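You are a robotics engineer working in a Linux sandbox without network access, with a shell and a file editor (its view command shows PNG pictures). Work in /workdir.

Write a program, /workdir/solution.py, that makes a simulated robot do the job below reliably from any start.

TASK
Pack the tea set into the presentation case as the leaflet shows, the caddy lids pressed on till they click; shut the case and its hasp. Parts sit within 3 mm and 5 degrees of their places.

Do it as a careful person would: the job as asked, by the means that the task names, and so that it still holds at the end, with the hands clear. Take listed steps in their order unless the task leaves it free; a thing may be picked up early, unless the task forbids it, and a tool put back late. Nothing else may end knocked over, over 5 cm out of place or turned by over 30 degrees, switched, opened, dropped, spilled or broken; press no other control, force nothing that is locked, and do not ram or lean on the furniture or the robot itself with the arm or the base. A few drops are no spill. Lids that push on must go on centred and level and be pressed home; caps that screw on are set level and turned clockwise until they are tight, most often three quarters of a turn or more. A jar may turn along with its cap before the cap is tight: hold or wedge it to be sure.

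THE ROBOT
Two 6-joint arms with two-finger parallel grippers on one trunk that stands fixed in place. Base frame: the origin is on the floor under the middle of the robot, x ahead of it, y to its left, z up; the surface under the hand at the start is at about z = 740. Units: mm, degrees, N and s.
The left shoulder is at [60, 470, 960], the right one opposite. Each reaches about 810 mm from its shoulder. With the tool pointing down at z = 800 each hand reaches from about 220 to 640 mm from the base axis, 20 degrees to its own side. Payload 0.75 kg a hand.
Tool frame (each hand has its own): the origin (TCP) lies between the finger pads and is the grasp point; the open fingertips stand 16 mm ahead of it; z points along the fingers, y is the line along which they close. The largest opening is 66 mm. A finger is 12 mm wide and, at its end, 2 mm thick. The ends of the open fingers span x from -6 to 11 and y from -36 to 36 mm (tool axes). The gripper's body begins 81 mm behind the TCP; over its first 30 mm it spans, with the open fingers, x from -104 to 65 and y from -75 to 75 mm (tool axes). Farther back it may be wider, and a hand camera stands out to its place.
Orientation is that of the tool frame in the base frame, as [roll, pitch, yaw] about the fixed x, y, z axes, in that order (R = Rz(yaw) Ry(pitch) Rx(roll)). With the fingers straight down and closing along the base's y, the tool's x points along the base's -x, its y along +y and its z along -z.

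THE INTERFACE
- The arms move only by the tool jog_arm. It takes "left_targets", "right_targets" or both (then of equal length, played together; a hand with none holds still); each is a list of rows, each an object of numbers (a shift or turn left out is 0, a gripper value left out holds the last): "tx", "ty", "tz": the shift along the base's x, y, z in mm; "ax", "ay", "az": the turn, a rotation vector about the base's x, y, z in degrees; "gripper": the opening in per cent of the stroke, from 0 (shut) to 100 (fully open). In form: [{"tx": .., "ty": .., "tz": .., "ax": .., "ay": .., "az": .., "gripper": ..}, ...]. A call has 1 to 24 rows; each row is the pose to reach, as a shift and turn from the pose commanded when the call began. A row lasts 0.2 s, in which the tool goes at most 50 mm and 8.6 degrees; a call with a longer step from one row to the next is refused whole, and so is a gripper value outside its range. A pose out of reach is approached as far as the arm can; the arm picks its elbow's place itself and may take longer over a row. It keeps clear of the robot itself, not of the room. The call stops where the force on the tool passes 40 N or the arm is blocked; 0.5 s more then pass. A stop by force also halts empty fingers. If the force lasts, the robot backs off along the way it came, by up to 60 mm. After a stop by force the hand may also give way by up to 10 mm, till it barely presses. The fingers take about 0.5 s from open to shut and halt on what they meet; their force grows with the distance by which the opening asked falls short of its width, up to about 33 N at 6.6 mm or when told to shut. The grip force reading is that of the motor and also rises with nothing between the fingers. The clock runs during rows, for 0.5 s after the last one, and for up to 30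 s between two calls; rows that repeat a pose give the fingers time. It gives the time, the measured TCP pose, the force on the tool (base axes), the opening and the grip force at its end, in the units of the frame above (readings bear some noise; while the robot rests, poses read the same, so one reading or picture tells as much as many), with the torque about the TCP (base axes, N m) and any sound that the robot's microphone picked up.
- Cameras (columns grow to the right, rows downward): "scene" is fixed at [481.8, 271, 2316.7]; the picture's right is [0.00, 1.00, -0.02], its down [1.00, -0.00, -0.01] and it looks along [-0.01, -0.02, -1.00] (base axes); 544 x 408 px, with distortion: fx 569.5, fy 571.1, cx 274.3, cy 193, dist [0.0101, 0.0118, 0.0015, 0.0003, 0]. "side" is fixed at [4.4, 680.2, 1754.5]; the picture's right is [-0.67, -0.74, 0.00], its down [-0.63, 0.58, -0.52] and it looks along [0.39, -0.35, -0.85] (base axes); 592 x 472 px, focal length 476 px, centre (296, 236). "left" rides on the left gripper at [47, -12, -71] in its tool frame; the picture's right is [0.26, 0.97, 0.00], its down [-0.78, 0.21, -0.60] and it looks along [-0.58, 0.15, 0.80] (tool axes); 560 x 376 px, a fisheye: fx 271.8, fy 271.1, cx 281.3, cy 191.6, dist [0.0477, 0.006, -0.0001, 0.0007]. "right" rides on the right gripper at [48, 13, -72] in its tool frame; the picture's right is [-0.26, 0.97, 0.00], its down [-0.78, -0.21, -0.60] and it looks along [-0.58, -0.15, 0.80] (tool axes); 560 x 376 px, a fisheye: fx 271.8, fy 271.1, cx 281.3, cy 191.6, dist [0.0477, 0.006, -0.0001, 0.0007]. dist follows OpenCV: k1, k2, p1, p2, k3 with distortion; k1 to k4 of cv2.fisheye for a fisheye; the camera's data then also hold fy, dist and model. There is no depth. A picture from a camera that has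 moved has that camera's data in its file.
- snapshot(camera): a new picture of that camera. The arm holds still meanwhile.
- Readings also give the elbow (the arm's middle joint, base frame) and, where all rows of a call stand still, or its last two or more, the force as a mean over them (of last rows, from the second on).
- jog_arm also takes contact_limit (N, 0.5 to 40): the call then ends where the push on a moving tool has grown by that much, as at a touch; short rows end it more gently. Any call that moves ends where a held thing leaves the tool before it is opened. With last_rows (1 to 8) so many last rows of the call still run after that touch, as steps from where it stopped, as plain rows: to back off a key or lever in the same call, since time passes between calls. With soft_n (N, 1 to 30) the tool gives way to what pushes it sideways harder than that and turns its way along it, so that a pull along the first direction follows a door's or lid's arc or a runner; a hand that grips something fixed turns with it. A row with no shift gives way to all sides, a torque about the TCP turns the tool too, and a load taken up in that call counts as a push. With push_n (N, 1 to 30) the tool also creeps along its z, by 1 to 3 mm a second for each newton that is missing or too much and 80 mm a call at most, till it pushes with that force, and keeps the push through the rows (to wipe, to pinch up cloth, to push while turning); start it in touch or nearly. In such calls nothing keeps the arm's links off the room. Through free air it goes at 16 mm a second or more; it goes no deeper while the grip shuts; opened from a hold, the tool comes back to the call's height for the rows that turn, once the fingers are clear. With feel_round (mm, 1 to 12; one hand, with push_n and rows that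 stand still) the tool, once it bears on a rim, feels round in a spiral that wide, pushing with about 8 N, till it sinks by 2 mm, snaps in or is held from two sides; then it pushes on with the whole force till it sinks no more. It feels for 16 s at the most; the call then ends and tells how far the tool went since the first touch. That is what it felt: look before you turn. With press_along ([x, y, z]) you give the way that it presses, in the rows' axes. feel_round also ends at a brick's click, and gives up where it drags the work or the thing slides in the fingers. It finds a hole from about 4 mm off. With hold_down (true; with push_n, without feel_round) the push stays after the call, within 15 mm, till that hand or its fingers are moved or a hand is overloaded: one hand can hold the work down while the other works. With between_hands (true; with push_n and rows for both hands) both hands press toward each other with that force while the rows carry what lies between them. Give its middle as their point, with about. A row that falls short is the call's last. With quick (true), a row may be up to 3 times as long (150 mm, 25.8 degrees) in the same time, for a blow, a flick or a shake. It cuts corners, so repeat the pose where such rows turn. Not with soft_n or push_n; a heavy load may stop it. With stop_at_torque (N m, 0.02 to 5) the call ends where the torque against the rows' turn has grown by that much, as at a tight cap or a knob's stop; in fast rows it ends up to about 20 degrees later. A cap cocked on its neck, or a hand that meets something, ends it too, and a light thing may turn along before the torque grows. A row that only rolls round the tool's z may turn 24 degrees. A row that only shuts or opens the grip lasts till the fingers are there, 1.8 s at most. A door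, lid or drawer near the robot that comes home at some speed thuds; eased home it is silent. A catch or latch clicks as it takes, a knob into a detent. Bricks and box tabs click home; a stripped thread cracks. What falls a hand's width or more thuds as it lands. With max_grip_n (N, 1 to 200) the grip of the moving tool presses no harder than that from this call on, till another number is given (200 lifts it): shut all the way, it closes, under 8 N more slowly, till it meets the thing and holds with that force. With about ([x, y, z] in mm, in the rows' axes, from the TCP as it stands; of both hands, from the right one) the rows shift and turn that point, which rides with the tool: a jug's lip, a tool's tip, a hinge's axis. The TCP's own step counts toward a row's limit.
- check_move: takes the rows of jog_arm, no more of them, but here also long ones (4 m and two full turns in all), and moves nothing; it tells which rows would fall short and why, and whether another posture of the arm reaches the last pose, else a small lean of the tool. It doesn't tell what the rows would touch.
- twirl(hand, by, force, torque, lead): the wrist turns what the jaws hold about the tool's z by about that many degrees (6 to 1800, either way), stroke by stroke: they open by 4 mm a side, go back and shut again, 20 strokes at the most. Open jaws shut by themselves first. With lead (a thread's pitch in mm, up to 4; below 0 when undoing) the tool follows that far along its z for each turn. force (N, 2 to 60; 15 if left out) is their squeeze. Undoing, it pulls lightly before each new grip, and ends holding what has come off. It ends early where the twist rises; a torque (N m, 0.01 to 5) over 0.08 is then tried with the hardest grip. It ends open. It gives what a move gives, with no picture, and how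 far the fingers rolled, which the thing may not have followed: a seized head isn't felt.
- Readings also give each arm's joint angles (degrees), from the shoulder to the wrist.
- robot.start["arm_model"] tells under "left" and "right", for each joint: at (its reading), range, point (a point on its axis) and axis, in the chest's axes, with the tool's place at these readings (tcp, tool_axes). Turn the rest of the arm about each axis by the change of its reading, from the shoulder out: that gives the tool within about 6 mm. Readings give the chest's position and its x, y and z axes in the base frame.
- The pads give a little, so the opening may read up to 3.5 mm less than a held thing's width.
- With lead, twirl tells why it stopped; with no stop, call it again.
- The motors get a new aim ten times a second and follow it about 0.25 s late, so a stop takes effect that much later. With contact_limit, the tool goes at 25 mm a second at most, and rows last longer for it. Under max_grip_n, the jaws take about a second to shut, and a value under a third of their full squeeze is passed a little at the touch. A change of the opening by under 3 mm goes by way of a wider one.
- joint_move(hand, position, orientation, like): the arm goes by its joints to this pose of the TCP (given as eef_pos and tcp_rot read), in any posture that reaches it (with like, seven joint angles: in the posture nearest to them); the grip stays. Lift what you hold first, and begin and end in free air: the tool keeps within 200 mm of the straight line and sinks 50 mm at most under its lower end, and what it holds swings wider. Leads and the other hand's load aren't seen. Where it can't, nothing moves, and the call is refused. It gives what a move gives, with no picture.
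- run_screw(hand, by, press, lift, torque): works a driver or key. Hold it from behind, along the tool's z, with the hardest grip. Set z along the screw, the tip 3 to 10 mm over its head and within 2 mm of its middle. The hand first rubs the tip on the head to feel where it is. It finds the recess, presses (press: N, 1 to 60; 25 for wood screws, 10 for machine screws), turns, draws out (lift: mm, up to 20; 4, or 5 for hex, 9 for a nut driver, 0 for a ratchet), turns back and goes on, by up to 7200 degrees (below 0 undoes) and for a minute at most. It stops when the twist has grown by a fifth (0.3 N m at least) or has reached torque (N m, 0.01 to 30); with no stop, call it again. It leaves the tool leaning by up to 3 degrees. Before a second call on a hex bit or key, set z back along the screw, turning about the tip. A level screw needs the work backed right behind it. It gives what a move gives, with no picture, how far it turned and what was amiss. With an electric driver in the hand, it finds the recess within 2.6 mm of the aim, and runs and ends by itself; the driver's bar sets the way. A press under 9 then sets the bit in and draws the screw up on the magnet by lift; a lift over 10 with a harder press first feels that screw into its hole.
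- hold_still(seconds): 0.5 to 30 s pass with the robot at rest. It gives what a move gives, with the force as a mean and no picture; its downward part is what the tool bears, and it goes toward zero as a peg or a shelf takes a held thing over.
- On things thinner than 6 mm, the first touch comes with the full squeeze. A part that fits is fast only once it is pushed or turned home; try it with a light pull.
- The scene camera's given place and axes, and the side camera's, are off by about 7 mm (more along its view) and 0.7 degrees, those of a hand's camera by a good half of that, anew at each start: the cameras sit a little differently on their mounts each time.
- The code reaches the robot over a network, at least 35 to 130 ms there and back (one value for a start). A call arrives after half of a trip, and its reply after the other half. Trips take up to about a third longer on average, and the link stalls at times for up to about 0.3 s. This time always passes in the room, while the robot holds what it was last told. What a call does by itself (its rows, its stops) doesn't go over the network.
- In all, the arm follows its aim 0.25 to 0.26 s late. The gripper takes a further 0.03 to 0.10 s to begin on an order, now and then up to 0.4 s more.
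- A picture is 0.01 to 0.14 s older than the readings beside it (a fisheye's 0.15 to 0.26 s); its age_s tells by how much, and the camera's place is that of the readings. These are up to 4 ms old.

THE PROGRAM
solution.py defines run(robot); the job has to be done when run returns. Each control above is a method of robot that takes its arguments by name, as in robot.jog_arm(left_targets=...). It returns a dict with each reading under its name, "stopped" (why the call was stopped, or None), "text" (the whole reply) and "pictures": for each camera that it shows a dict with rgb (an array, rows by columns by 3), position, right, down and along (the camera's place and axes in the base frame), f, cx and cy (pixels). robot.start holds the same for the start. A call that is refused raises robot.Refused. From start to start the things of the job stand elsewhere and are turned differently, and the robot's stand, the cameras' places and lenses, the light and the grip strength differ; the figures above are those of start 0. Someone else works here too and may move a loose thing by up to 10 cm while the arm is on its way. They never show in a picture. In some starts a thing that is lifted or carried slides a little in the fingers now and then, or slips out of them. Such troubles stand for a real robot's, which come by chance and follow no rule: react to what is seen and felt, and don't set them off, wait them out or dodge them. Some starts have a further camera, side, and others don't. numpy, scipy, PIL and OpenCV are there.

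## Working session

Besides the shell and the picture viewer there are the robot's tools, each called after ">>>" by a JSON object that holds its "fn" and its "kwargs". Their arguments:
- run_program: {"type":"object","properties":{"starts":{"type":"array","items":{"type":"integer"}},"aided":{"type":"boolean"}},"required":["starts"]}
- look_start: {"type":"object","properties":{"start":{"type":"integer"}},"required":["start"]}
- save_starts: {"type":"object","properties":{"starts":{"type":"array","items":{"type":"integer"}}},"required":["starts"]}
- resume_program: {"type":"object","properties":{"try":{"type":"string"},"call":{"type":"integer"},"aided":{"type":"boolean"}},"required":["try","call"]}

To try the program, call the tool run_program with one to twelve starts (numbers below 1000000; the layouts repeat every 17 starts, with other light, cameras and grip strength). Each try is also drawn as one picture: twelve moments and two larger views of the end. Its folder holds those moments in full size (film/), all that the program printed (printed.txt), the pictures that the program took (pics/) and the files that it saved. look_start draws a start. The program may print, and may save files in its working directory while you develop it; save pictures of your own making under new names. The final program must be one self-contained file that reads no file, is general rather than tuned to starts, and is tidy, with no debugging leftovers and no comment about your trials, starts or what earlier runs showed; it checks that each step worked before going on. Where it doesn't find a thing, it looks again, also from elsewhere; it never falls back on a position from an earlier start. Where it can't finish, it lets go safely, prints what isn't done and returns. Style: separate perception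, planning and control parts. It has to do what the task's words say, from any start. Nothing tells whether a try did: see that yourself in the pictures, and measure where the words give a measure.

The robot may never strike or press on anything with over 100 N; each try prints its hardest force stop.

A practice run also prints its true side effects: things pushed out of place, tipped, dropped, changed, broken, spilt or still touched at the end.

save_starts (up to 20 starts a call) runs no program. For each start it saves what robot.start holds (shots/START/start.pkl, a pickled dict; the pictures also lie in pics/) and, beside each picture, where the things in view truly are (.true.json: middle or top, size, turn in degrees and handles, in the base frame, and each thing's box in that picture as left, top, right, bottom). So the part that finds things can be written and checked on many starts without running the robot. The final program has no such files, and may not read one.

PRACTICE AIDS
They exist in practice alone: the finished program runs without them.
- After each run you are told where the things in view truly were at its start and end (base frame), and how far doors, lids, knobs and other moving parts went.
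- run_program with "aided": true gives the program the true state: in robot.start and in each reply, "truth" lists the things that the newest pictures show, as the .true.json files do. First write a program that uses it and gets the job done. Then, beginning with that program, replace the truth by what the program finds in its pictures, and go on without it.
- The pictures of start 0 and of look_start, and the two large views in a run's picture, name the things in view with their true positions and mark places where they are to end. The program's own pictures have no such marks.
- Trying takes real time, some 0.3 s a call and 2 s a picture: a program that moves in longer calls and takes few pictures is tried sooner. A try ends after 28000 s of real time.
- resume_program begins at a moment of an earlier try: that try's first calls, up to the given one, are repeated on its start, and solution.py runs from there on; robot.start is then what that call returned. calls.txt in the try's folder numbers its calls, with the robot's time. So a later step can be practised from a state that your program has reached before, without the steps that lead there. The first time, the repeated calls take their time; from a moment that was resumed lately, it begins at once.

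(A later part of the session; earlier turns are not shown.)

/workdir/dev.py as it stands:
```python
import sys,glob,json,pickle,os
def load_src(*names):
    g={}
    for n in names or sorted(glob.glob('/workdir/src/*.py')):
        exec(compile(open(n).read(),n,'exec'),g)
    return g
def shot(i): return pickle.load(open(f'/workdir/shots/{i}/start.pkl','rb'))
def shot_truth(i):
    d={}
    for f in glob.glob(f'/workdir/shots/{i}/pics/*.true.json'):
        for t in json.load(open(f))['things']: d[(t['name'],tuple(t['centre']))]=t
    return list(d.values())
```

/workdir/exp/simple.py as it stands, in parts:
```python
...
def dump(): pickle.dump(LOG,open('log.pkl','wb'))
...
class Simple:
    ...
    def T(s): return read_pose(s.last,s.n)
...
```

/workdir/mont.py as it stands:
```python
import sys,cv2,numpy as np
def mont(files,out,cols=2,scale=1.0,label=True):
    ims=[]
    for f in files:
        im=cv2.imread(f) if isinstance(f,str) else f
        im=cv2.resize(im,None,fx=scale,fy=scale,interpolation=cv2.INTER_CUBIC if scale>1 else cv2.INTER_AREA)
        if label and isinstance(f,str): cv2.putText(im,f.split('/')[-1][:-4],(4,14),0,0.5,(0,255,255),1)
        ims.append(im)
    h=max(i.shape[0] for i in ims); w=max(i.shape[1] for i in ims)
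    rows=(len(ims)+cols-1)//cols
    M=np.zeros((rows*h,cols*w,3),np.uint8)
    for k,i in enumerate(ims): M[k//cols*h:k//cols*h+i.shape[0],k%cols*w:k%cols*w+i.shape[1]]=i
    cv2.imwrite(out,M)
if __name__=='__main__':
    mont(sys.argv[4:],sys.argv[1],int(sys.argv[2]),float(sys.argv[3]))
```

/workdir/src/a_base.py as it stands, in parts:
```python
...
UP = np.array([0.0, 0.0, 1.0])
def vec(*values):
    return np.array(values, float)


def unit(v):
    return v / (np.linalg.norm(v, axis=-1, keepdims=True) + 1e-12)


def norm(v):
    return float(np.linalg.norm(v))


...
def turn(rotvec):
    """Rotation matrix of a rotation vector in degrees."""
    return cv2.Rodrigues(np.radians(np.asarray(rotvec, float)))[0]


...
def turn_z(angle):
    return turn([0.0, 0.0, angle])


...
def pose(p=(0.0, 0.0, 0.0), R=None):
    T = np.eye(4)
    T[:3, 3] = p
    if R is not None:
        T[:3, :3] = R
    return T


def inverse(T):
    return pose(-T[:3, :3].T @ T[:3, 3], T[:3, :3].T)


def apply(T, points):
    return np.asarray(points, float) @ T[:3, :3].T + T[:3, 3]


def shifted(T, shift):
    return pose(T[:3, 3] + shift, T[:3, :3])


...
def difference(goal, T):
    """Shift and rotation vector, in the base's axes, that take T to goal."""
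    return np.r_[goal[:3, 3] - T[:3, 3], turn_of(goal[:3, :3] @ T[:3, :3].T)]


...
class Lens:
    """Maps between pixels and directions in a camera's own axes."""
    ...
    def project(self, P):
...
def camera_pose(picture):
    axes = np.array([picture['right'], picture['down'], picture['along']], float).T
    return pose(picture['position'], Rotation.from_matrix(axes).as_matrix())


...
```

View /workdir/v/a.png

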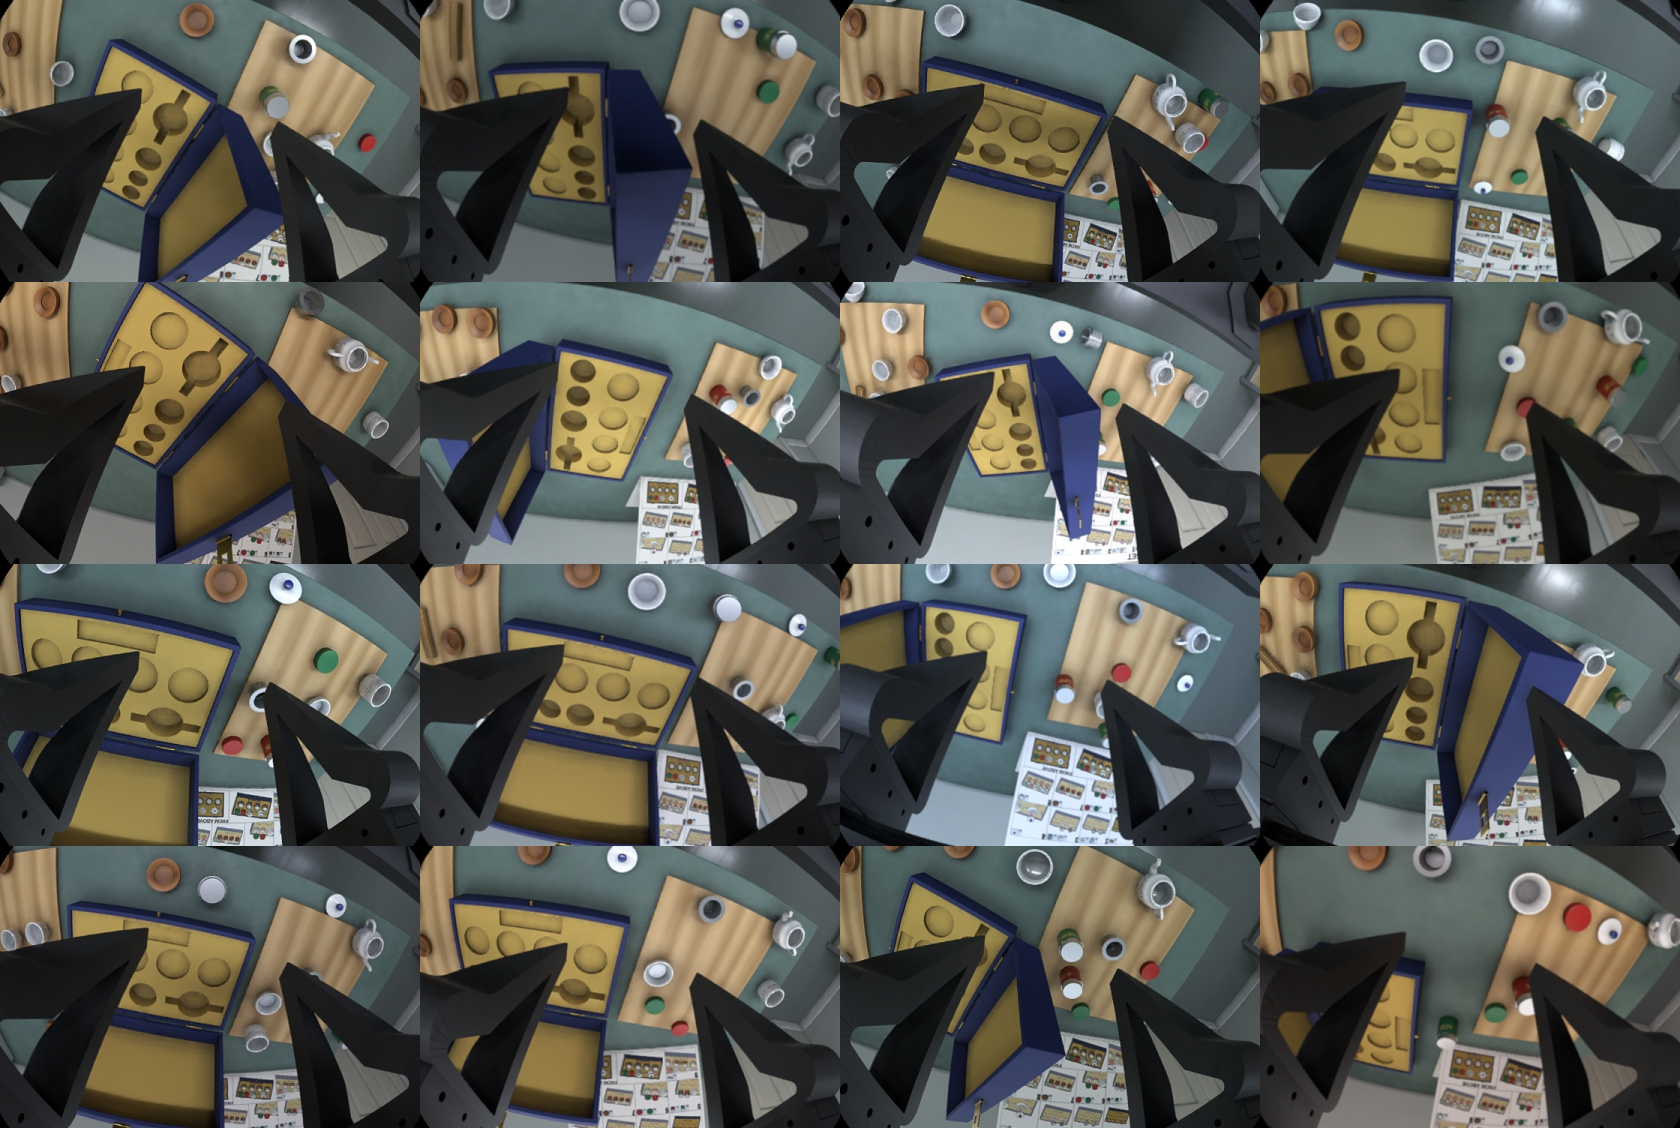

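```bash
cd /workdir; cat >> dev.py <<'EOF'
import numpy as np, cv2
np.set_printoptions(suppress=True,precision=2,linewidth=200)
def log_of(run): return pickle.load(open(f'/workdir/runs/{run}/log.pkl','rb'))
def ortho(g,pic,T,F,xr,yr,z,s=3):
    xs=np.arange(xr[0],xr[1],1/s); ys=np.arange(yr[1],yr[0],-1/s)
    X,Y=np.meshgrid(xs,ys); P=np.stack([X,Y,0*X+z],-1)
    uv=g['Lens'](pic).project(g['apply'](g['inverse'](T)@F,P)).astype(np.float32)
    return cv2.remap(np.ascontiguousarray(pic['rgb'][...,::-1]),uv[...,0],uv[...,1],cv2.INTER_CUBIC)
def grid(im,xr,yr,s,step=20,col=(255,255,255)):
    o=im.copy()
    for x in range(int(np.ceil(xr[0]/step))*step,int(xr[1]),step):
        u=int(round((x-xr[0])*s)); cv2.line(o,(u,0),(u,o.shape[0]),col,1); cv2.putText(im,str(x),(u+1,10),0,0.35,(0,255,255))
    for y in range(int(np.ceil(yr[0]/step))*step,int(yr[1]),step):
        v=int(round((yr[1]-y)*s)); cv2.line(o,(0,v),(o.shape[1],v),col,1); cv2.putText(im,str(y),(1,v-1),0,0.35,(0,255,255))
    return cv2.addWeighted(im,0.8,o,0.2,0)
EOF
python3 -c "
from dev import *; g=load_src(); globals().update(g)
from mont import mont
L=log_of('004_start13'); sn=[l for l in L if l['kind']=='snap']
F=pose([471,70,740],turn_z(-90))
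ims=[]
for k in (0,2,3,11):
    p=list(sn[k]['pictures'].values())[0]
    ims.append(grid(ortho(g,p,camera_pose(p),F,(-190,190),(-130,130),42,2.2),(-190,190),(-130,130),2.2))
    if k>1: print((inverse(sn[k]['read'])@camera_pose(p))[:3].ravel())
mont(ims,'v/a.png',2,1)
"
```

```text
[  0.26  -0.78  -0.58  47.77   0.97   0.21   0.15 -13.15  -0.    -0.6    0.8  -70.97]
[  0.26  -0.78  -0.58  47.74   0.97   0.21   0.15 -12.65   0.    -0.6    0.8  -71.11]
[ -0.26  -0.78  -0.58  48.1    0.97  -0.21  -0.15  14.26  -0.    -0.6    0.8  -71.74]
```

View /workdir/v/a.png

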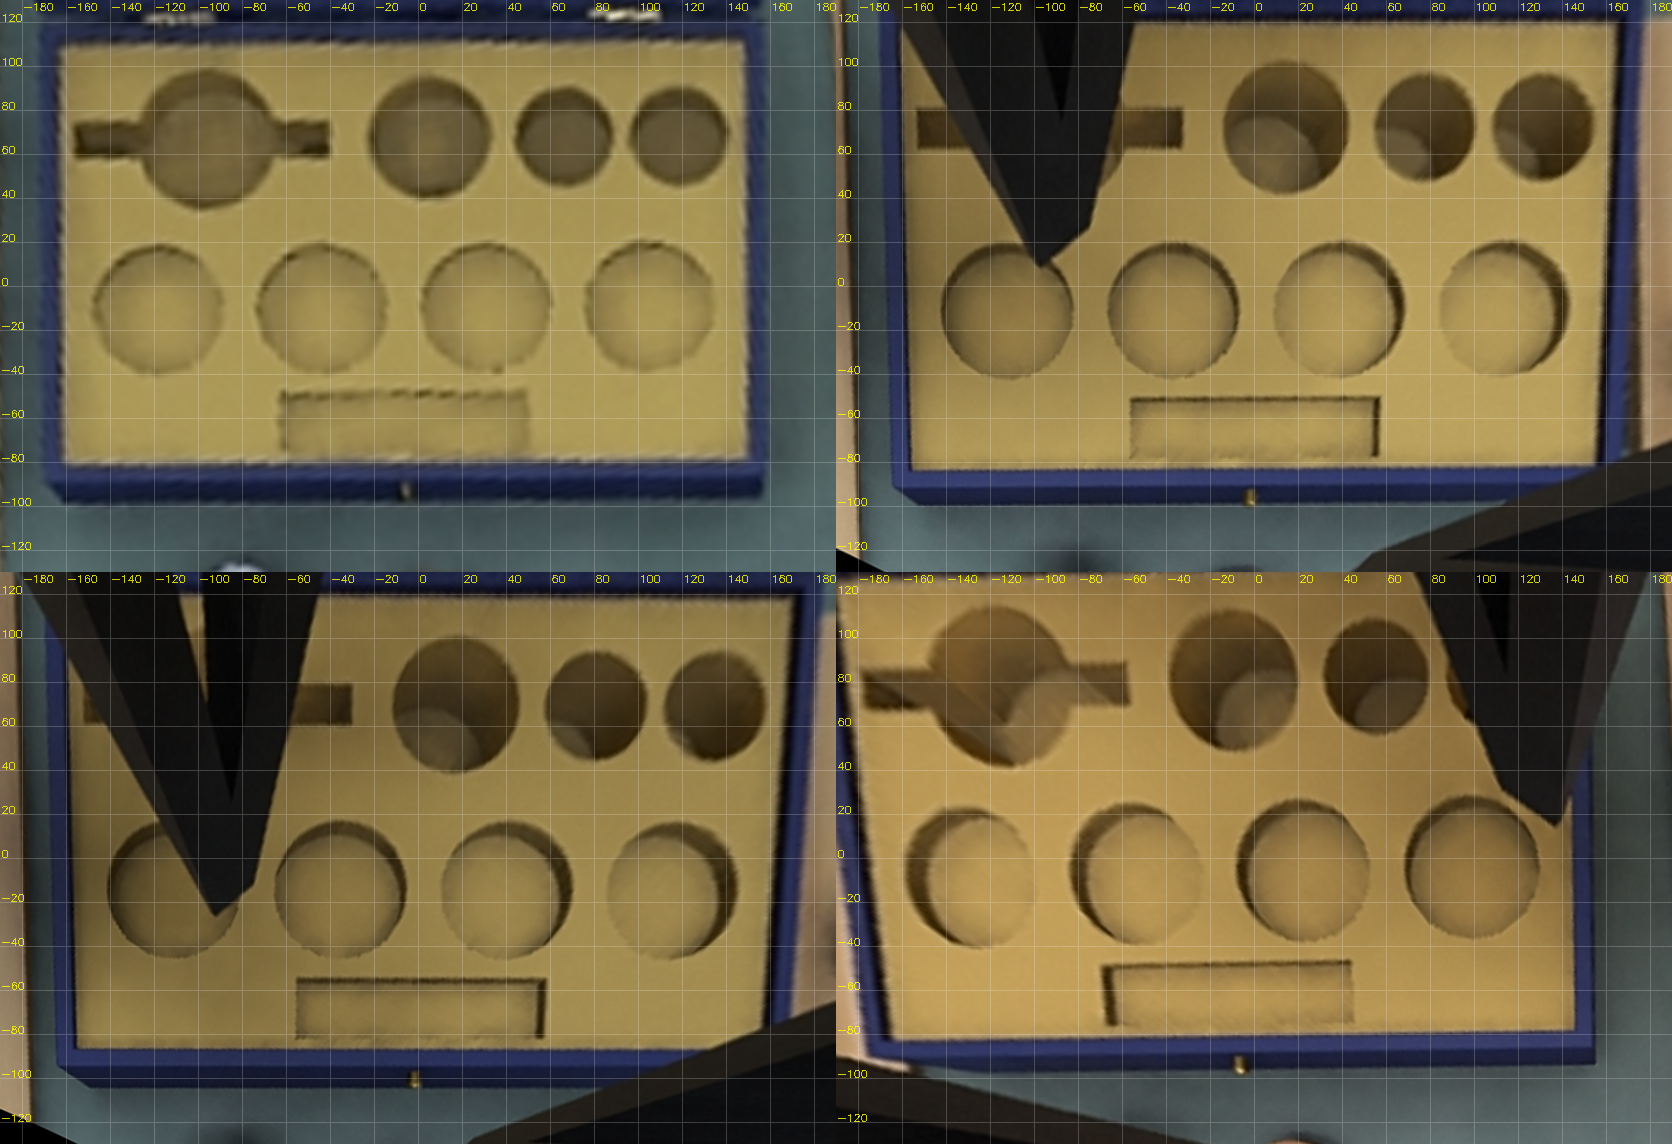

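```bash
cd /workdir; cat > exp/casefit0.py <<'EOF'
from dev import *
g=load_src('/workdir/src/a_base.py'); globals().update(g)
from scipy.optimize import least_squares
YEL=vec(.5,.5,-1); BLU=vec(-.3,-.7,1); LUM=vec(.4,.4,.2)
G0=dict(ix=156,iy=96,ox=163,oy=103,zt=45,zi=42,sx0=-111.5,sx1=-37,sx2=37,sx3=111.5,sy=-25,sr=29.5,sd=6,tx=-89,ty=51,tr=31.5,td=25,px=11.5,py=51,pr=27.5,pd=28,rx=73,gx=125,cy=51,cr=22.2,cd=30,s0=-149,s1=-34,sw=8.5,kx=56.5,k0=-92,k1=-63,kd=5)
def edges(G,eye):
    "returns P,N(outward dir),W,ok"
    out=[]
    def seg(a,b,n,w,ok=True,k=None):
        k=k or 30; t=(np.arange(k)+.5)/k; P=np.outer(1-t,a)+np.outer(t,b)
        out.append((P,np.tile(unit(vec(*b)-a),(k,1)),np.tile(n,(k,1)),np.tile(w,(k,1)),np.full(k,ok)))
    for ax,s in((0,1),(0,-1),(1,1),(1,-1)):
        n=np.eye(3)[ax]*s; t=np.eye(3)[1-ax]; i=[G['ix'],G['iy']]; o=[G['ox'],G['oy']]
        h=i[1-ax]-6
        inside=eye@n<i[ax]
        for z,ok in((G['zi'],inside),(G['zt'],not inside)):
            seg(n*i[ax]-t*h+z*UP,n*i[ax]+t*h+z*UP,n,-YEL,ok)
        seg(n*i[ax]-t*h+G['zt']*UP,n*i[ax]+t*h+G['zt']*UP,n,LUM*2,eye@n<i[ax]-80 and not(ax==1 and s==1))
        if not(ax==1 and s==1):
            inside=eye@n<o[ax]
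            for z,ok in((G['zt'],inside),(0,not inside)):
                seg(n*o[ax]-t*h+z*UP,n*o[ax]+t*h+z*UP,n,-BLU,ok)
            seg(n*o[ax]-t*h+G['zt']*UP,n*o[ax]+t*h+G['zt']*UP,n-UP,-LUM*2,eye@n>o[ax]+30)
    a=np.linspace(0,2*np.pi,36,endpoint=False); c=np.c_[np.cos(a),np.sin(a),0*a]; tg=np.c_[-np.sin(a),np.cos(a),0*a]
    for x,y,r,d,slot in [(G['sx%d'%i],G['sy'],G['sr'],G['sd'],0) for i in range(4)]+[(G['tx'],G['ty'],G['tr'],G['td'],1),(G['px'],G['py'],G['pr'],G['pd'],0),(G['rx'],G['cy'],G['cr'],G['cd'],0),(G['gx'],G['cy'],G['cr'],G['cd'],0)]:
        C=vec(x,y,G['zi']); P=C+c*r; ok=(abs(c[:,1])>0.35)|(slot==0)
        far=np.sum((eye-P)*c,1)<0
        out.append((P,tg,c,np.tile(LUM,(36,1)),ok&(far|(d>12))))
        B=P-d*UP; hit=B+(eye-B)*(d/(eye[2]-B[0,2]))
        out.append((B,tg,c,np.tile(-LUM,(36,1)),ok&(np.linalg.norm(hit-C,axis=1)<r-2.5)))
    z=G['zi']
    for x0,x1 in((G['s0'],G['tx']-G['tr']),(G['tx']+G['tr'],G['s1'])):
        for s in(1,-1): seg(vec(x0+2,G['ty']+s*G['sw'],z),vec(x1-2,G['ty']+s*G['sw'],z),vec(0,s,0),LUM,k=5)
    for x,s in((G['s0'],-1),(G['s1'],1)): seg(vec(x,G['ty']-5,z),vec(x,G['ty']+5,z),vec(s,0,0),LUM,k=4)
    for y,s in((G['k0'],-1),(G['k1'],1)):
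        seg(vec(-50,y,z),vec(50,y,z),vec(0,s,0),LUM,(eye[1]-y)*s<-30,k=12)
        seg(vec(-50,y,z-G['kd']),vec(50,y,z-G['kd']),vec(0,s,0),-LUM,(eye[1]-y)*s<-50,k=12)
    for s in(1,-1): seg(vec(s*G['kx'],-88,z),vec(s*G['kx'],-67,z),vec(s,0,0),LUM,(eye[0]-s*G['kx'])*s<-30,k=5)
    return [np.concatenate(x) for x in zip(*out)]
def fingers(rgb):
    f=cv2.GaussianBlur(rgb,(0,0),1).astype(float)
    m=((f.max(2)<75)&(f.max(2)-f.min(2)<17))|(f.max(2)<20)
    m=cv2.morphologyEx(m.astype(np.uint8),cv2.MORPH_OPEN,np.ones((7,7)))
    return cv2.dilate(m,np.ones((13,13)))>0
def search(img,bad,lens,X,E,r):
    P,Tg,N,W,ok=E
    uv=lens.project(apply(X,P)); t=unit(lens.project(apply(X,P+Tg*.1))-uv); n=np.c_[-t[:,1],t[:,0]]
    n*=np.sign(np.sum((lens.project(apply(X,P+N*.1))-uv)*n,1))[:,None]
    s=np.arange(-r-1,r+1.01,0.5)
    q=uv[:,None]+n[:,None]*s[None,:,None]
    prof=sum(cv2.remap(img,*(q+t[:,None]*k).astype(np.float32).transpose(2,0,1).copy(),cv2.INTER_LINEAR) for k in(-1.5,0,1.5))/3
    b=cv2.remap(bad.astype(np.uint8),*q.astype(np.float32).transpose(2,0,1).copy(),cv2.INTER_NEAREST,borderValue=1)[:,1:-1]>0
    f=np.einsum('nkc,nc->nk',prof,W); d=f[:,2:]-f[:,:-2]; s=s[1:-1]
    pk=(d[:,1:-1]>=d[:,2:])&(d[:,1:-1]>d[:,:-2])&~b[:,1:-1]
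    sc=np.where(pk,d[:,1:-1]*np.exp(-.5*(s[1:-1]/r)**2),0); k=sc.argmax(1)+1; i=np.arange(len(k))
    off=s[k]+0.25*(d[i,k-1]-d[i,k+1])/np.minimum(d[i,k-1]-2*d[i,k]+d[i,k+1],-1e-6)
    good=ok&(sc.max(1)>2.5)&~b[:,len(s)//2]
    return uv+n*off[:,None],n,good
def step(X,x): return pose(x[:3],turn(x[3:]))@X
def fit(pic,X,G,ranges=(30,20,12,8,5,3,2,2)):
    lens=Lens(pic); img=cv2.GaussianBlur(pic['rgb'].astype(np.float32),(0,0),0.6); bad=fingers(pic['rgb'])
    for r in ranges:
        E=edges(G,inverse(X)[:3,3]); q,n,good=search(img,bad,lens,X,E,r)
        P=E[0][good]
        res=least_squares(lambda x:np.r_[np.sum((lens.project(apply(step(X,x),P))-q[good])*n[good],1),x*r*0.01],np.zeros(6),loss='cauchy',f_scale=r*0.2,max_nfev=15)
        X=step(X,res.x)
    return X,(q,n,good),res.fun[:-6]
if __name__=='__main__':
    views=[]
    for st in (9,13,14,10,3,4):
        L=log_of(f'004_start{st}'); c=[t for t in L[0]['truth'] if 'case' in t['name']][0]
        F=pose(c['centre'][:2]+[740],turn_z(c['yaw']))@pose([0,3,0])
        for l in L:
            if l['kind']=='snap' and l['side'] in l['pictures'] and l['gap']>20:
                p=l['pictures'][l['side']]; X,m,res=fit(p,inverse(camera_pose(p))@F,G0)
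                views.append(dict(st=st,l=l,p=p,X=X,F=F,m=m,res=res))
    G=dict(G0); keys=[k for k in G if k not in('ox','zt_')]
    for it in range(4):
        A=np.zeros((len(keys),)*2); b=np.zeros(len(keys))
        for v in views:
            v['X'],v['m'],v['res']=fit(v['p'],v['X'],G,(3,2))
            if np.mean(abs(v['res'])<0.7)<0.6 or len(v['res'])<120: continue
            q,n,good=v['m']; lens=Lens(v['p']); eye=inverse(v['X'])[:3,3]
            f=lambda X,G:np.sum((lens.project(apply(X,edges(G,eye)[0][good]))-q[good])*n[good],1)
            r0=f(v['X'],G); w=1/np.sqrt(1+(r0/0.5)**2)
            Jp=np.array([f(step(v['X'],e*1e-3),G)-r0 for e in np.eye(6)]).T*1e3*w[:,None]
            Jg=np.array([f(v['X'],{**G,k:G[k]+1e-3})-r0 for k in keys]).T*1e3*w[:,None]
            Jg=Jg-Jp@np.linalg.lstsq(Jp,Jg,rcond=None)[0]
            A+=Jg.T@Jg; b-=Jg.T@(r0*w)
        for k,d in zip(keys,np.linalg.solve(A+np.eye(len(keys))*0.1,b)): G[k]+=d
        print({k:round(float(x),1) for k,x in G.items()})
    for v in views:
        v['X'],v['m'],v['res']=fit(v['p'],v['X'],G,(3,2)); v['true']=v['F']@inverse(v['X'])
    pickle.dump((G,views),open('exp/views.pkl','wb'))
    for v in views[:32]:
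        D=inverse(camera_pose(v['p']))@v['true']
        print(v['st'],v['l']['side'][0],len(v['res']),round(np.median(abs(v['res'])),2),'base',difference(v['true'],camera_pose(v['p'])),'q',np.round(v['l']['q']))
EOF
time PYTHONPATH=. python3 exp/casefit0.py
```

```text
Traceback (most recent call last):
  File "/workdir/exp/casefit0.py", line 1, in <module>
    from dev import *
  File "/workdir/dev.py", line 13, in <module>
    import numpy as np, cv2
ModuleNotFoundError: No module named 'cv2'

real	0m0.302s
user	0m0.261s
sys	0m0.057s
```

```bash
cd /workdir; echo $PYTHONPATH; cat > py <<'EOF'
#!/bin/bash
OMP_NUM_THREADS=1 OPENBLAS_NUM_THREADS=1 PYTHONPATH=/workdir:/workdir/exp:$PYTHONPATH exec python3 "$@"
EOF
chmod +x py; time ./py exp/casefit0.py
```

```text
{'ix': 155.8, 'iy': 95.6, 'ox': 163.0, 'oy': 102.9, 'zt': 43.9, 'zi': 39.8, 'sx0': -111.1, 'sx1': -36.9, 'sx2': 37.0, 'sx3': 111.2, 'sy': -25.2, 'sr': 29.3, 'sd': 8.0, 'tx': -88.9, 'ty': 51.7, 'tr': 31.5, 'td': 28.2, 'px': 12.1, 'py': 51.7, 'pr': 27.5, 'pd': 28.1, 'rx': 73.1, 'gx': 125.1, 'cy': 51.7, 'cr': 22.2, 'cd': 28.6, 's0': -149.0, 's1': -33.1, 'sw': 8.3, 'kx': 56.4, 'k0': -92.0, 'k1': -62.9, 'kd': 6.0}
{'ix': 155.7, 'iy': 95.6, 'ox': 163.0, 'oy': 103.0, 'zt': 43.7, 'zi': 39.4, 'sx0': -111.0, 'sx1': -36.9, 'sx2': 37.1, 'sx3': 111.1, 'sy': -25.3, 'sr': 29.3, 'sd': 7.9, 'tx': -89.0, 'ty': 51.8, 'tr': 31.5, 'td': 31.0, 'px': 12.2, 'py': 51.8, 'pr': 27.5, 'pd': 28.1, 'rx': 73.2, 'gx': 125.2, 'cy': 51.8, 'cr': 22.2, 'cd': 28.1, 's0': -149.0, 's1': -33.1, 'sw': 8.3, 'kx': 56.4, 'k0': -92.0, 'k1': -62.9, 'kd': 6.0}
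{'ix': 155.7, 'iy': 95.6, 'ox': 163.0, 'oy': 103.0, 'zt': 43.7, 'zi': 39.3, 'sx0': -111.0, 'sx1': -36.9, 'sx2': 37.1, 'sx3': 111.2, 'sy': -25.3, 'sr': 29.3, 'sd': 7.9, 'tx': -89.0, 'ty': 51.8, 'tr': 31.6, 'td': 31.1, 'px': 12.2, 'py': 51.8, 'pr': 27.5, 'pd': 28.1, 'rx': 73.2, 'gx': 125.3, 'cy': 51.8, 'cr': 22.2, 'cd': 28.0, 's0': -149.0, 's1': -33.1, 'sw': 8.3, 'kx': 56.4, 'k0': -92.0, 'k1': -62.9, 'kd': 6.0}
{'ix': 155.7, 'iy': 95.7, 'ox': 163.0, 'oy': 103.0, 'zt': 43.7, 'zi': 39.3, 'sx0': -111.1, 'sx1': -36.9, 'sx2': 37.1, 'sx3': 111.2, 'sy': -25.3, 'sr': 29.3, 'sd': 7.9, 'tx': -89.0, 'ty': 51.9, 'tr': 31.6, 'td': 31.1, 'px': 12.2, 'py': 51.8, 'pr': 27.5, 'pd': 28.1, 'rx': 73.2, 'gx': 125.3, 'cy': 51.8, 'cr': 22.2, 'cd': 28.0, 's0': -149.0, 's1': -33.1, 'sw': 8.3, 'kx': 56.4, 'k0': -92.0, 'k1': -62.9, 'kd': 6.0}
9 l 506 0.08 base [6.16 4.03 3.23 3.26 0.79 2.67] q [53. 28.  0. 68.  1. 84. -1.]
9 l 466 0.08 base [6.69 5.37 3.24 3.22 0.89 2.49] q [53. 30.  0. 76.  1. 74. -1.]
9 l 472 0.08 base [6.09 5.73 1.15 2.73 1.37 2.42] q [55. 34.  0. 80.  1. 53. -1.]
9 l 276 0.11 base [4.66 6.04 0.5  2.15 2.07 2.13] q [48. 27.  0. 92.  2. 38. -2.]
9 l 443 0.09 base [7.33 3.45 3.88 3.52 0.01 2.54] q [ 56.  42.   0.  52.   1.  97. -30.]
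9 l 141 0.49 base [14.63 10.52 79.14  1.93 12.62  1.63] q [52. 26.  0. 90.  0. 65. 44.]
9 l 366 0.14 base [6.52 4.38 3.43 3.06 0.67 2.34] q [ 51.  25.   0.  89.   1.  67. -46.]
9 l 468 0.08 base [6.69 5.12 3.5  3.21 0.89 2.47] q [53. 30.  0. 77.  1. 73. -1.]
9 r 467 0.11 base [ 5.    0.24  2.48 -1.85  1.84 -1.82] q [51. 23.  0. 78.  1. 80. -0.]
9 r 442 0.08 base [ 5.06 -0.17  2.17 -1.79  1.86 -1.89] q [51. 25.  0. 84.  1. 70. -0.]
9 r 498 0.11 base [ 4.98 -0.76  1.43 -1.53  2.08 -1.9 ] q [53. 30.  0. 88.  1. 49. -1.]
9 r 311 0.09 base [ 5.49 -0.65  0.92 -1.1   2.37 -1.89] q [47. 24.  0. 98.  1. 34. -1.]
9 r 458 0.1 base [ 3.08 -0.81  2.27 -1.98  1.38 -1.65] q [ 54.  36.   0.  65.   1.  90. -30.]
9 r 259 0.07 base [ 7.7  -1.83  0.82 -1.51  2.12 -1.96] q [49. 22.  0. 97.  0. 62. 45.]
9 r 385 0.13 base [ 2.28 -0.83  2.3  -1.71  1.7  -1.93] q [ 49.  22.   0.  97.   1.  63. -46.]
9 r 437 0.08 base [ 4.96  0.    2.17 -1.82  1.86 -1.9 ] q [51. 26.  0. 85.  1. 70. -1.]
13 l 532 0.11 base [ 6.88  1.68  0.21 -0.31  3.39 -0.47] q [49. 20.  0. 82.  1. 78. -0.]
13 l 478 0.08 base [ 7.13  1.66  0.38 -0.34  3.39 -0.07] q [49. 23.  0. 88.  1. 69. -1.]
13 l 455 0.1 base [8.54 1.26 0.42 0.04 2.98 0.32] q [51. 27.  0. 92.  2. 48. -2.]
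13 l 334 0.11 base [ 9.4   1.39  0.36 -0.01  2.71  0.48] q [ 45.  22.   0. 101.   2.  34.  -2.]
13 l 465 0.1 base [ 4.76  2.58 -0.2  -0.45  3.72 -0.48] q [ 53.  32.   0.  70.   1.  88. -30.]
13 l 277 0.08 base [10.31  4.94  0.54 -0.49  3.48  0.25] q [ 47.  19.   0. 101.   0.  61.  45.]
13 l 387 0.13 base [ 2.6   1.03 -1.28 -0.45  3.33  0.27] q [ 47.  19.   0. 100.   1.  62. -46.]
13 l 487 0.08 base [ 7.19  1.55  0.48 -0.35  3.41 -0.03] q [49. 23.  0. 90.  1. 68. -1.]
13 r 518 0.09 base [ 11.01 -12.43  -1.72   0.93   5.35  -0.58] q [55. 32.  0. 64.  1. 85. -0.]
13 r 494 0.09 base [ 10.94 -11.56  -2.04   0.85   5.25  -1.35] q [55. 33.  0. 71.  1. 75. -0.]
13 r 465 0.11 base [ 12.99 -10.44  -3.72   0.58   4.92  -1.84] q [56. 36.  0. 75.  1. 55. -1.]
13 r 278 0.1 base [ 13.78 -10.38  -4.56   0.91   4.61  -2.33] q [50. 30.  0. 87.  1. 39. -2.]
13 r 393 0.13 base [ 12.79 -13.71  -3.03   0.9    5.73  -0.13] q [ 57.  48.   0.  42.   1. 101. -30.]
13 r 182 0.08 base [  9.82 -12.47  -1.14   0.7    5.01  -2.04] q [54. 29.  0. 85.  0. 67. 45.]
13 r 315 0.13 base [  8.78 -10.    -5.61   1.05   5.3   -2.05] q [ 53.  29.   0.  85.   1.  68. -46.]
13 r 492 0.08 base [ 10.83 -11.28  -2.24   0.89   5.2   -1.39] q [54. 34.  0. 72.  1. 75. -1.]
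real	1m42.013s
user	1m32.306s
sys	0m7.009s
```

```bash
cd /workdir; cat > exp/kin0.py <<'EOF'
from dev import *
g=load_src('/workdir/src/a_base.py'); globals().update(g)
from scipy.optimize import least_squares
IDX=[0,1,3,4,5,6]
def chain(m,q):
    T=np.eye(4); out=[]
    for k,j in enumerate(IDX):
        a=unit(np.array(m['axis'][j])); p=np.array(m['point'][j])+[0,0,960]
        out.append((apply(T,p),T[:3,:3]@a))
        R=turn(a*(q[k]-m['at'][j])); T=T@pose(p-R@p,R)
    return T@pose(np.array(m['tcp'])+[0,0,960],Rotation.from_matrix(np.array(m['tool_axes']).T).as_matrix()),out
if __name__=='__main__':
  G,views=pickle.load(open('exp/views.pkl','rb'))
  for st in (9,13,14,10,3,4):
    L=log_of(f'004_start{st}'); M=L[0]['arm_model']
    for side in('left','right'):
        V=[v for v in views if v['st']==st and v['l']['side']==side and np.median(abs(v['res']))<0.2]
        if st==9:
            for v in V[:8]: print('fk-read',difference(chain(M[side],np.array(v['l']['q'])[IDX])[0],v['l']['read']), 'cam',(inverse(v['l']['read'])@camera_pose(v['p']))[:3,3])
        def res(x):
            r=[]
            for v in V:
                q=np.array(v['l']['q'])[IDX]
                T0,ax=chain(M[side],q); T1,_=chain(M[side],q+x[:6])
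                C=T1@inverse(T0)@camera_pose(v['p'])@pose(x[6:9],turn(x[9:12]))
                r.append(difference(v['true'],shifted(C,x[12:15]))*[1,1,1,3,3,3])
            return np.r_[np.ravel(r),x*np.r_[[.1]*6,[.07]*3,[.7]*3,[.3]*3]]
        s=least_squares(res,np.zeros(15)); r=s.fun[:-15].reshape(-1,6)/[1,1,1,3,3,3]
        print(st,side,len(V),'dq',s.x[:6],'he',s.x[6:12],'b',s.x[12:],'rms',np.sqrt((r**2).mean(0)))
EOF
./py exp/kin0.py
```

```text
fk-read [ 0.31 -0.32 -0.43 -0.04 -0.03  0.07] cam [ 47.78 -12.79 -70.77]
fk-read [-0.65  0.    0.13  0.06 -0.01 -0.04] cam [ 47.89 -13.41 -70.92]
fk-read [-0.08  0.52 -0.55  0.1   0.1   0.02] cam [ 48.3  -13.11 -71.  ]
fk-read [-0.18 -0.27  0.04  0.    0.03 -0.05] cam [ 48.4  -13.   -70.92]
fk-read [ 0.03 -0.08  0.07 -0.03 -0.05  0.02] cam [ 47.49 -12.78 -70.98]
fk-read [-0.03  0.33 -0.36 -0.04 -0.01  0.03] cam [ 48.17 -12.43 -70.87]
fk-read [ 0.06  0.45 -0.33 -0.    0.07  0.  ] cam [ 48.14 -12.89 -70.8 ]
9 left 7 dq [-0.44  0.82 -0.84 -1.05  2.58  2.35] he [ 2.9   2.25 -2.61  0.41  0.23  0.1 ] b [ 2.47 -1.06  0.42] rms [0.19 0.42 0.26 0.1  0.05 0.04]
fk-read [-0.16  0.37  0.03  0.02  0.09  0.01] cam [ 48.17  14.4  -71.65]
fk-read [ 0.04  0.37  0.39  0.08 -0.   -0.02] cam [ 48.05  14.23 -71.58]
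fk-read [-0.53  0.12  0.19  0.06 -0.04  0.01] cam [ 48.59  14.43 -71.59]
fk-read [-0.2   0.47  0.56  0.09 -0.    0.01] cam [ 48.92  14.39 -71.77]
fk-read [-0.18 -0.25 -0.1  -0.01  0.   -0.07] cam [ 47.47  14.09 -71.62]
fk-read [-0.26 -0.21  0.18 -0.06  0.    0.06] cam [ 49.59  13.78 -71.89]
fk-read [-0.25 -0.02  0.36 -0.06  0.01  0.06] cam [ 47.25  13.81 -71.86]
fk-read [ 0.38 -0.39 -0.15 -0.05 -0.02  0.01] cam [ 48.27  14.18 -71.66]
9 right 8 dq [-0.62  0.73 -1.11  0.41  2.59  1.16] he [ 1.28  2.27  1.63  0.29 -0.1  -0.06] b [ 1.94 -0.75  0.53] rms [0.16 0.34 0.29 0.09 0.06 0.04]
13 left 8 dq [-1.39  0.08 -0.64  2.81  2.49 -2.28] he [-2.79  1.35  6.5   0.17 -0.12  0.02] b [ 3.1   1.54 -0.02] rms [0.24 0.39 0.19 0.11 0.11 0.05]
13 right 8 dq [-2.4   0.   -0.56  4.7   3.29 -2.03] he [-2.38 -3.72  7.62 -0.17  0.2   0.09] b [ 3.91 -1.56 -0.44] rms [0.26 0.4  0.24 0.14 0.13 0.05]
14 left 8 dq [ 0.15  0.02 -0.   -0.33  0.32  1.17] he [-0.79 -3.5  -1.81  0.01  0.37  0.25] b [1.13 0.72 0.28] rms [0.17 0.3  0.29 0.05 0.03 0.04]
14 right 8 dq [ 1.38 -0.15  0.4  -3.24 -1.28  6.39] he [-2.14  2.89 -3.8  -0.02 -0.12  0.14] b [-3.05  2.14 -0.26] rms [0.24 0.25 0.29 0.1  0.11 0.03]
10 left 8 dq [ 0.05  0.36 -0.34 -0.44  0.32 -1.14] he [ 1.16  3.15  2.04 -0.23 -0.17 -0.11] b [-1.33 -1.8   0.42] rms [0.33 0.33 0.21 0.06 0.08 0.03]
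10 right 8 dq [ 0.62 -0.01  0.31 -0.18 -1.73  2.38] he [-5.08 -3.73  1.07  0.18 -0.49 -0.22] b [-3.47 -3.57  0.1 ] rms [0.34 0.44 0.37 0.07 0.07 0.05]
3 left 8 dq [-0.12 -0.35  0.55  0.82 -1.06  3.95] he [ 1.25  2.36 -0.95 -0.08 -0.06 -0.14] b [-0.53  0.48  0.67] rms [0.13 0.26 0.19 0.05 0.06 0.04]
3 right 8 dq [ 0.37 -0.27  0.24  0.4  -1.2   0.31] he [-0.7  -1.6   0.11 -0.15  0.16  0.13] b [-2.56 -1.24 -0.03] rms [0.15 0.24 0.29 0.04 0.07 0.05]
4 left 8 dq [ 0.05  0.3  -0.19  0.05 -0.18 -2.66] he [-1.35  2.01  4.63  0.04 -0.02  0.07] b [-0.33  1.9   0.58] rms [0.21 0.32 0.31 0.05 0.05 0.04]
4 right 8 dq [ 0.07  0.44 -0.46 -0.85  1.26  3.11] he [-1.34  1.53 -3.54 -0.09  0.26  0.32] b [-0.8   1.26  0.68] rms [0.22 0.31 0.32 0.05 0.05 0.03]
```

```bash
cd /workdir; ./py -c "
from dev import *; g=load_src(); globals().update(g)
from mont import mont
L=log_of('004_start3'); sn=[l for l in L if l['kind']=='snap']
ims=[]
for k in (5,6,14,15):
    p=list(sn[k]['pictures'].values())[0]
    im=(255*(p['rgb'][...,::-1]/255.)**0.5).astype(np.uint8)
    im=cv2.resize(im[70:],None,fx=1.6,fy=1.6,interpolation=cv2.INTER_CUBIC)
    X=inverse(camera_pose(p))@sn[k]['read']
    h=sn[k]['gap']/2
    for y in (h,-h):
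      for x,z in ((6,16),(-6,16),(0,0),(6,-30),(-6,-30)):
        uv=(Lens(p).project(apply(X,[x,y,z]))-[0,70])*1.6
        cv2.circle(im,tuple(int(round(a)) for a in uv),2,(0,0,255),-1)
    ims.append(im)
mont(ims,'v/a.png',2,1)
"
```

```text
(no output)
```

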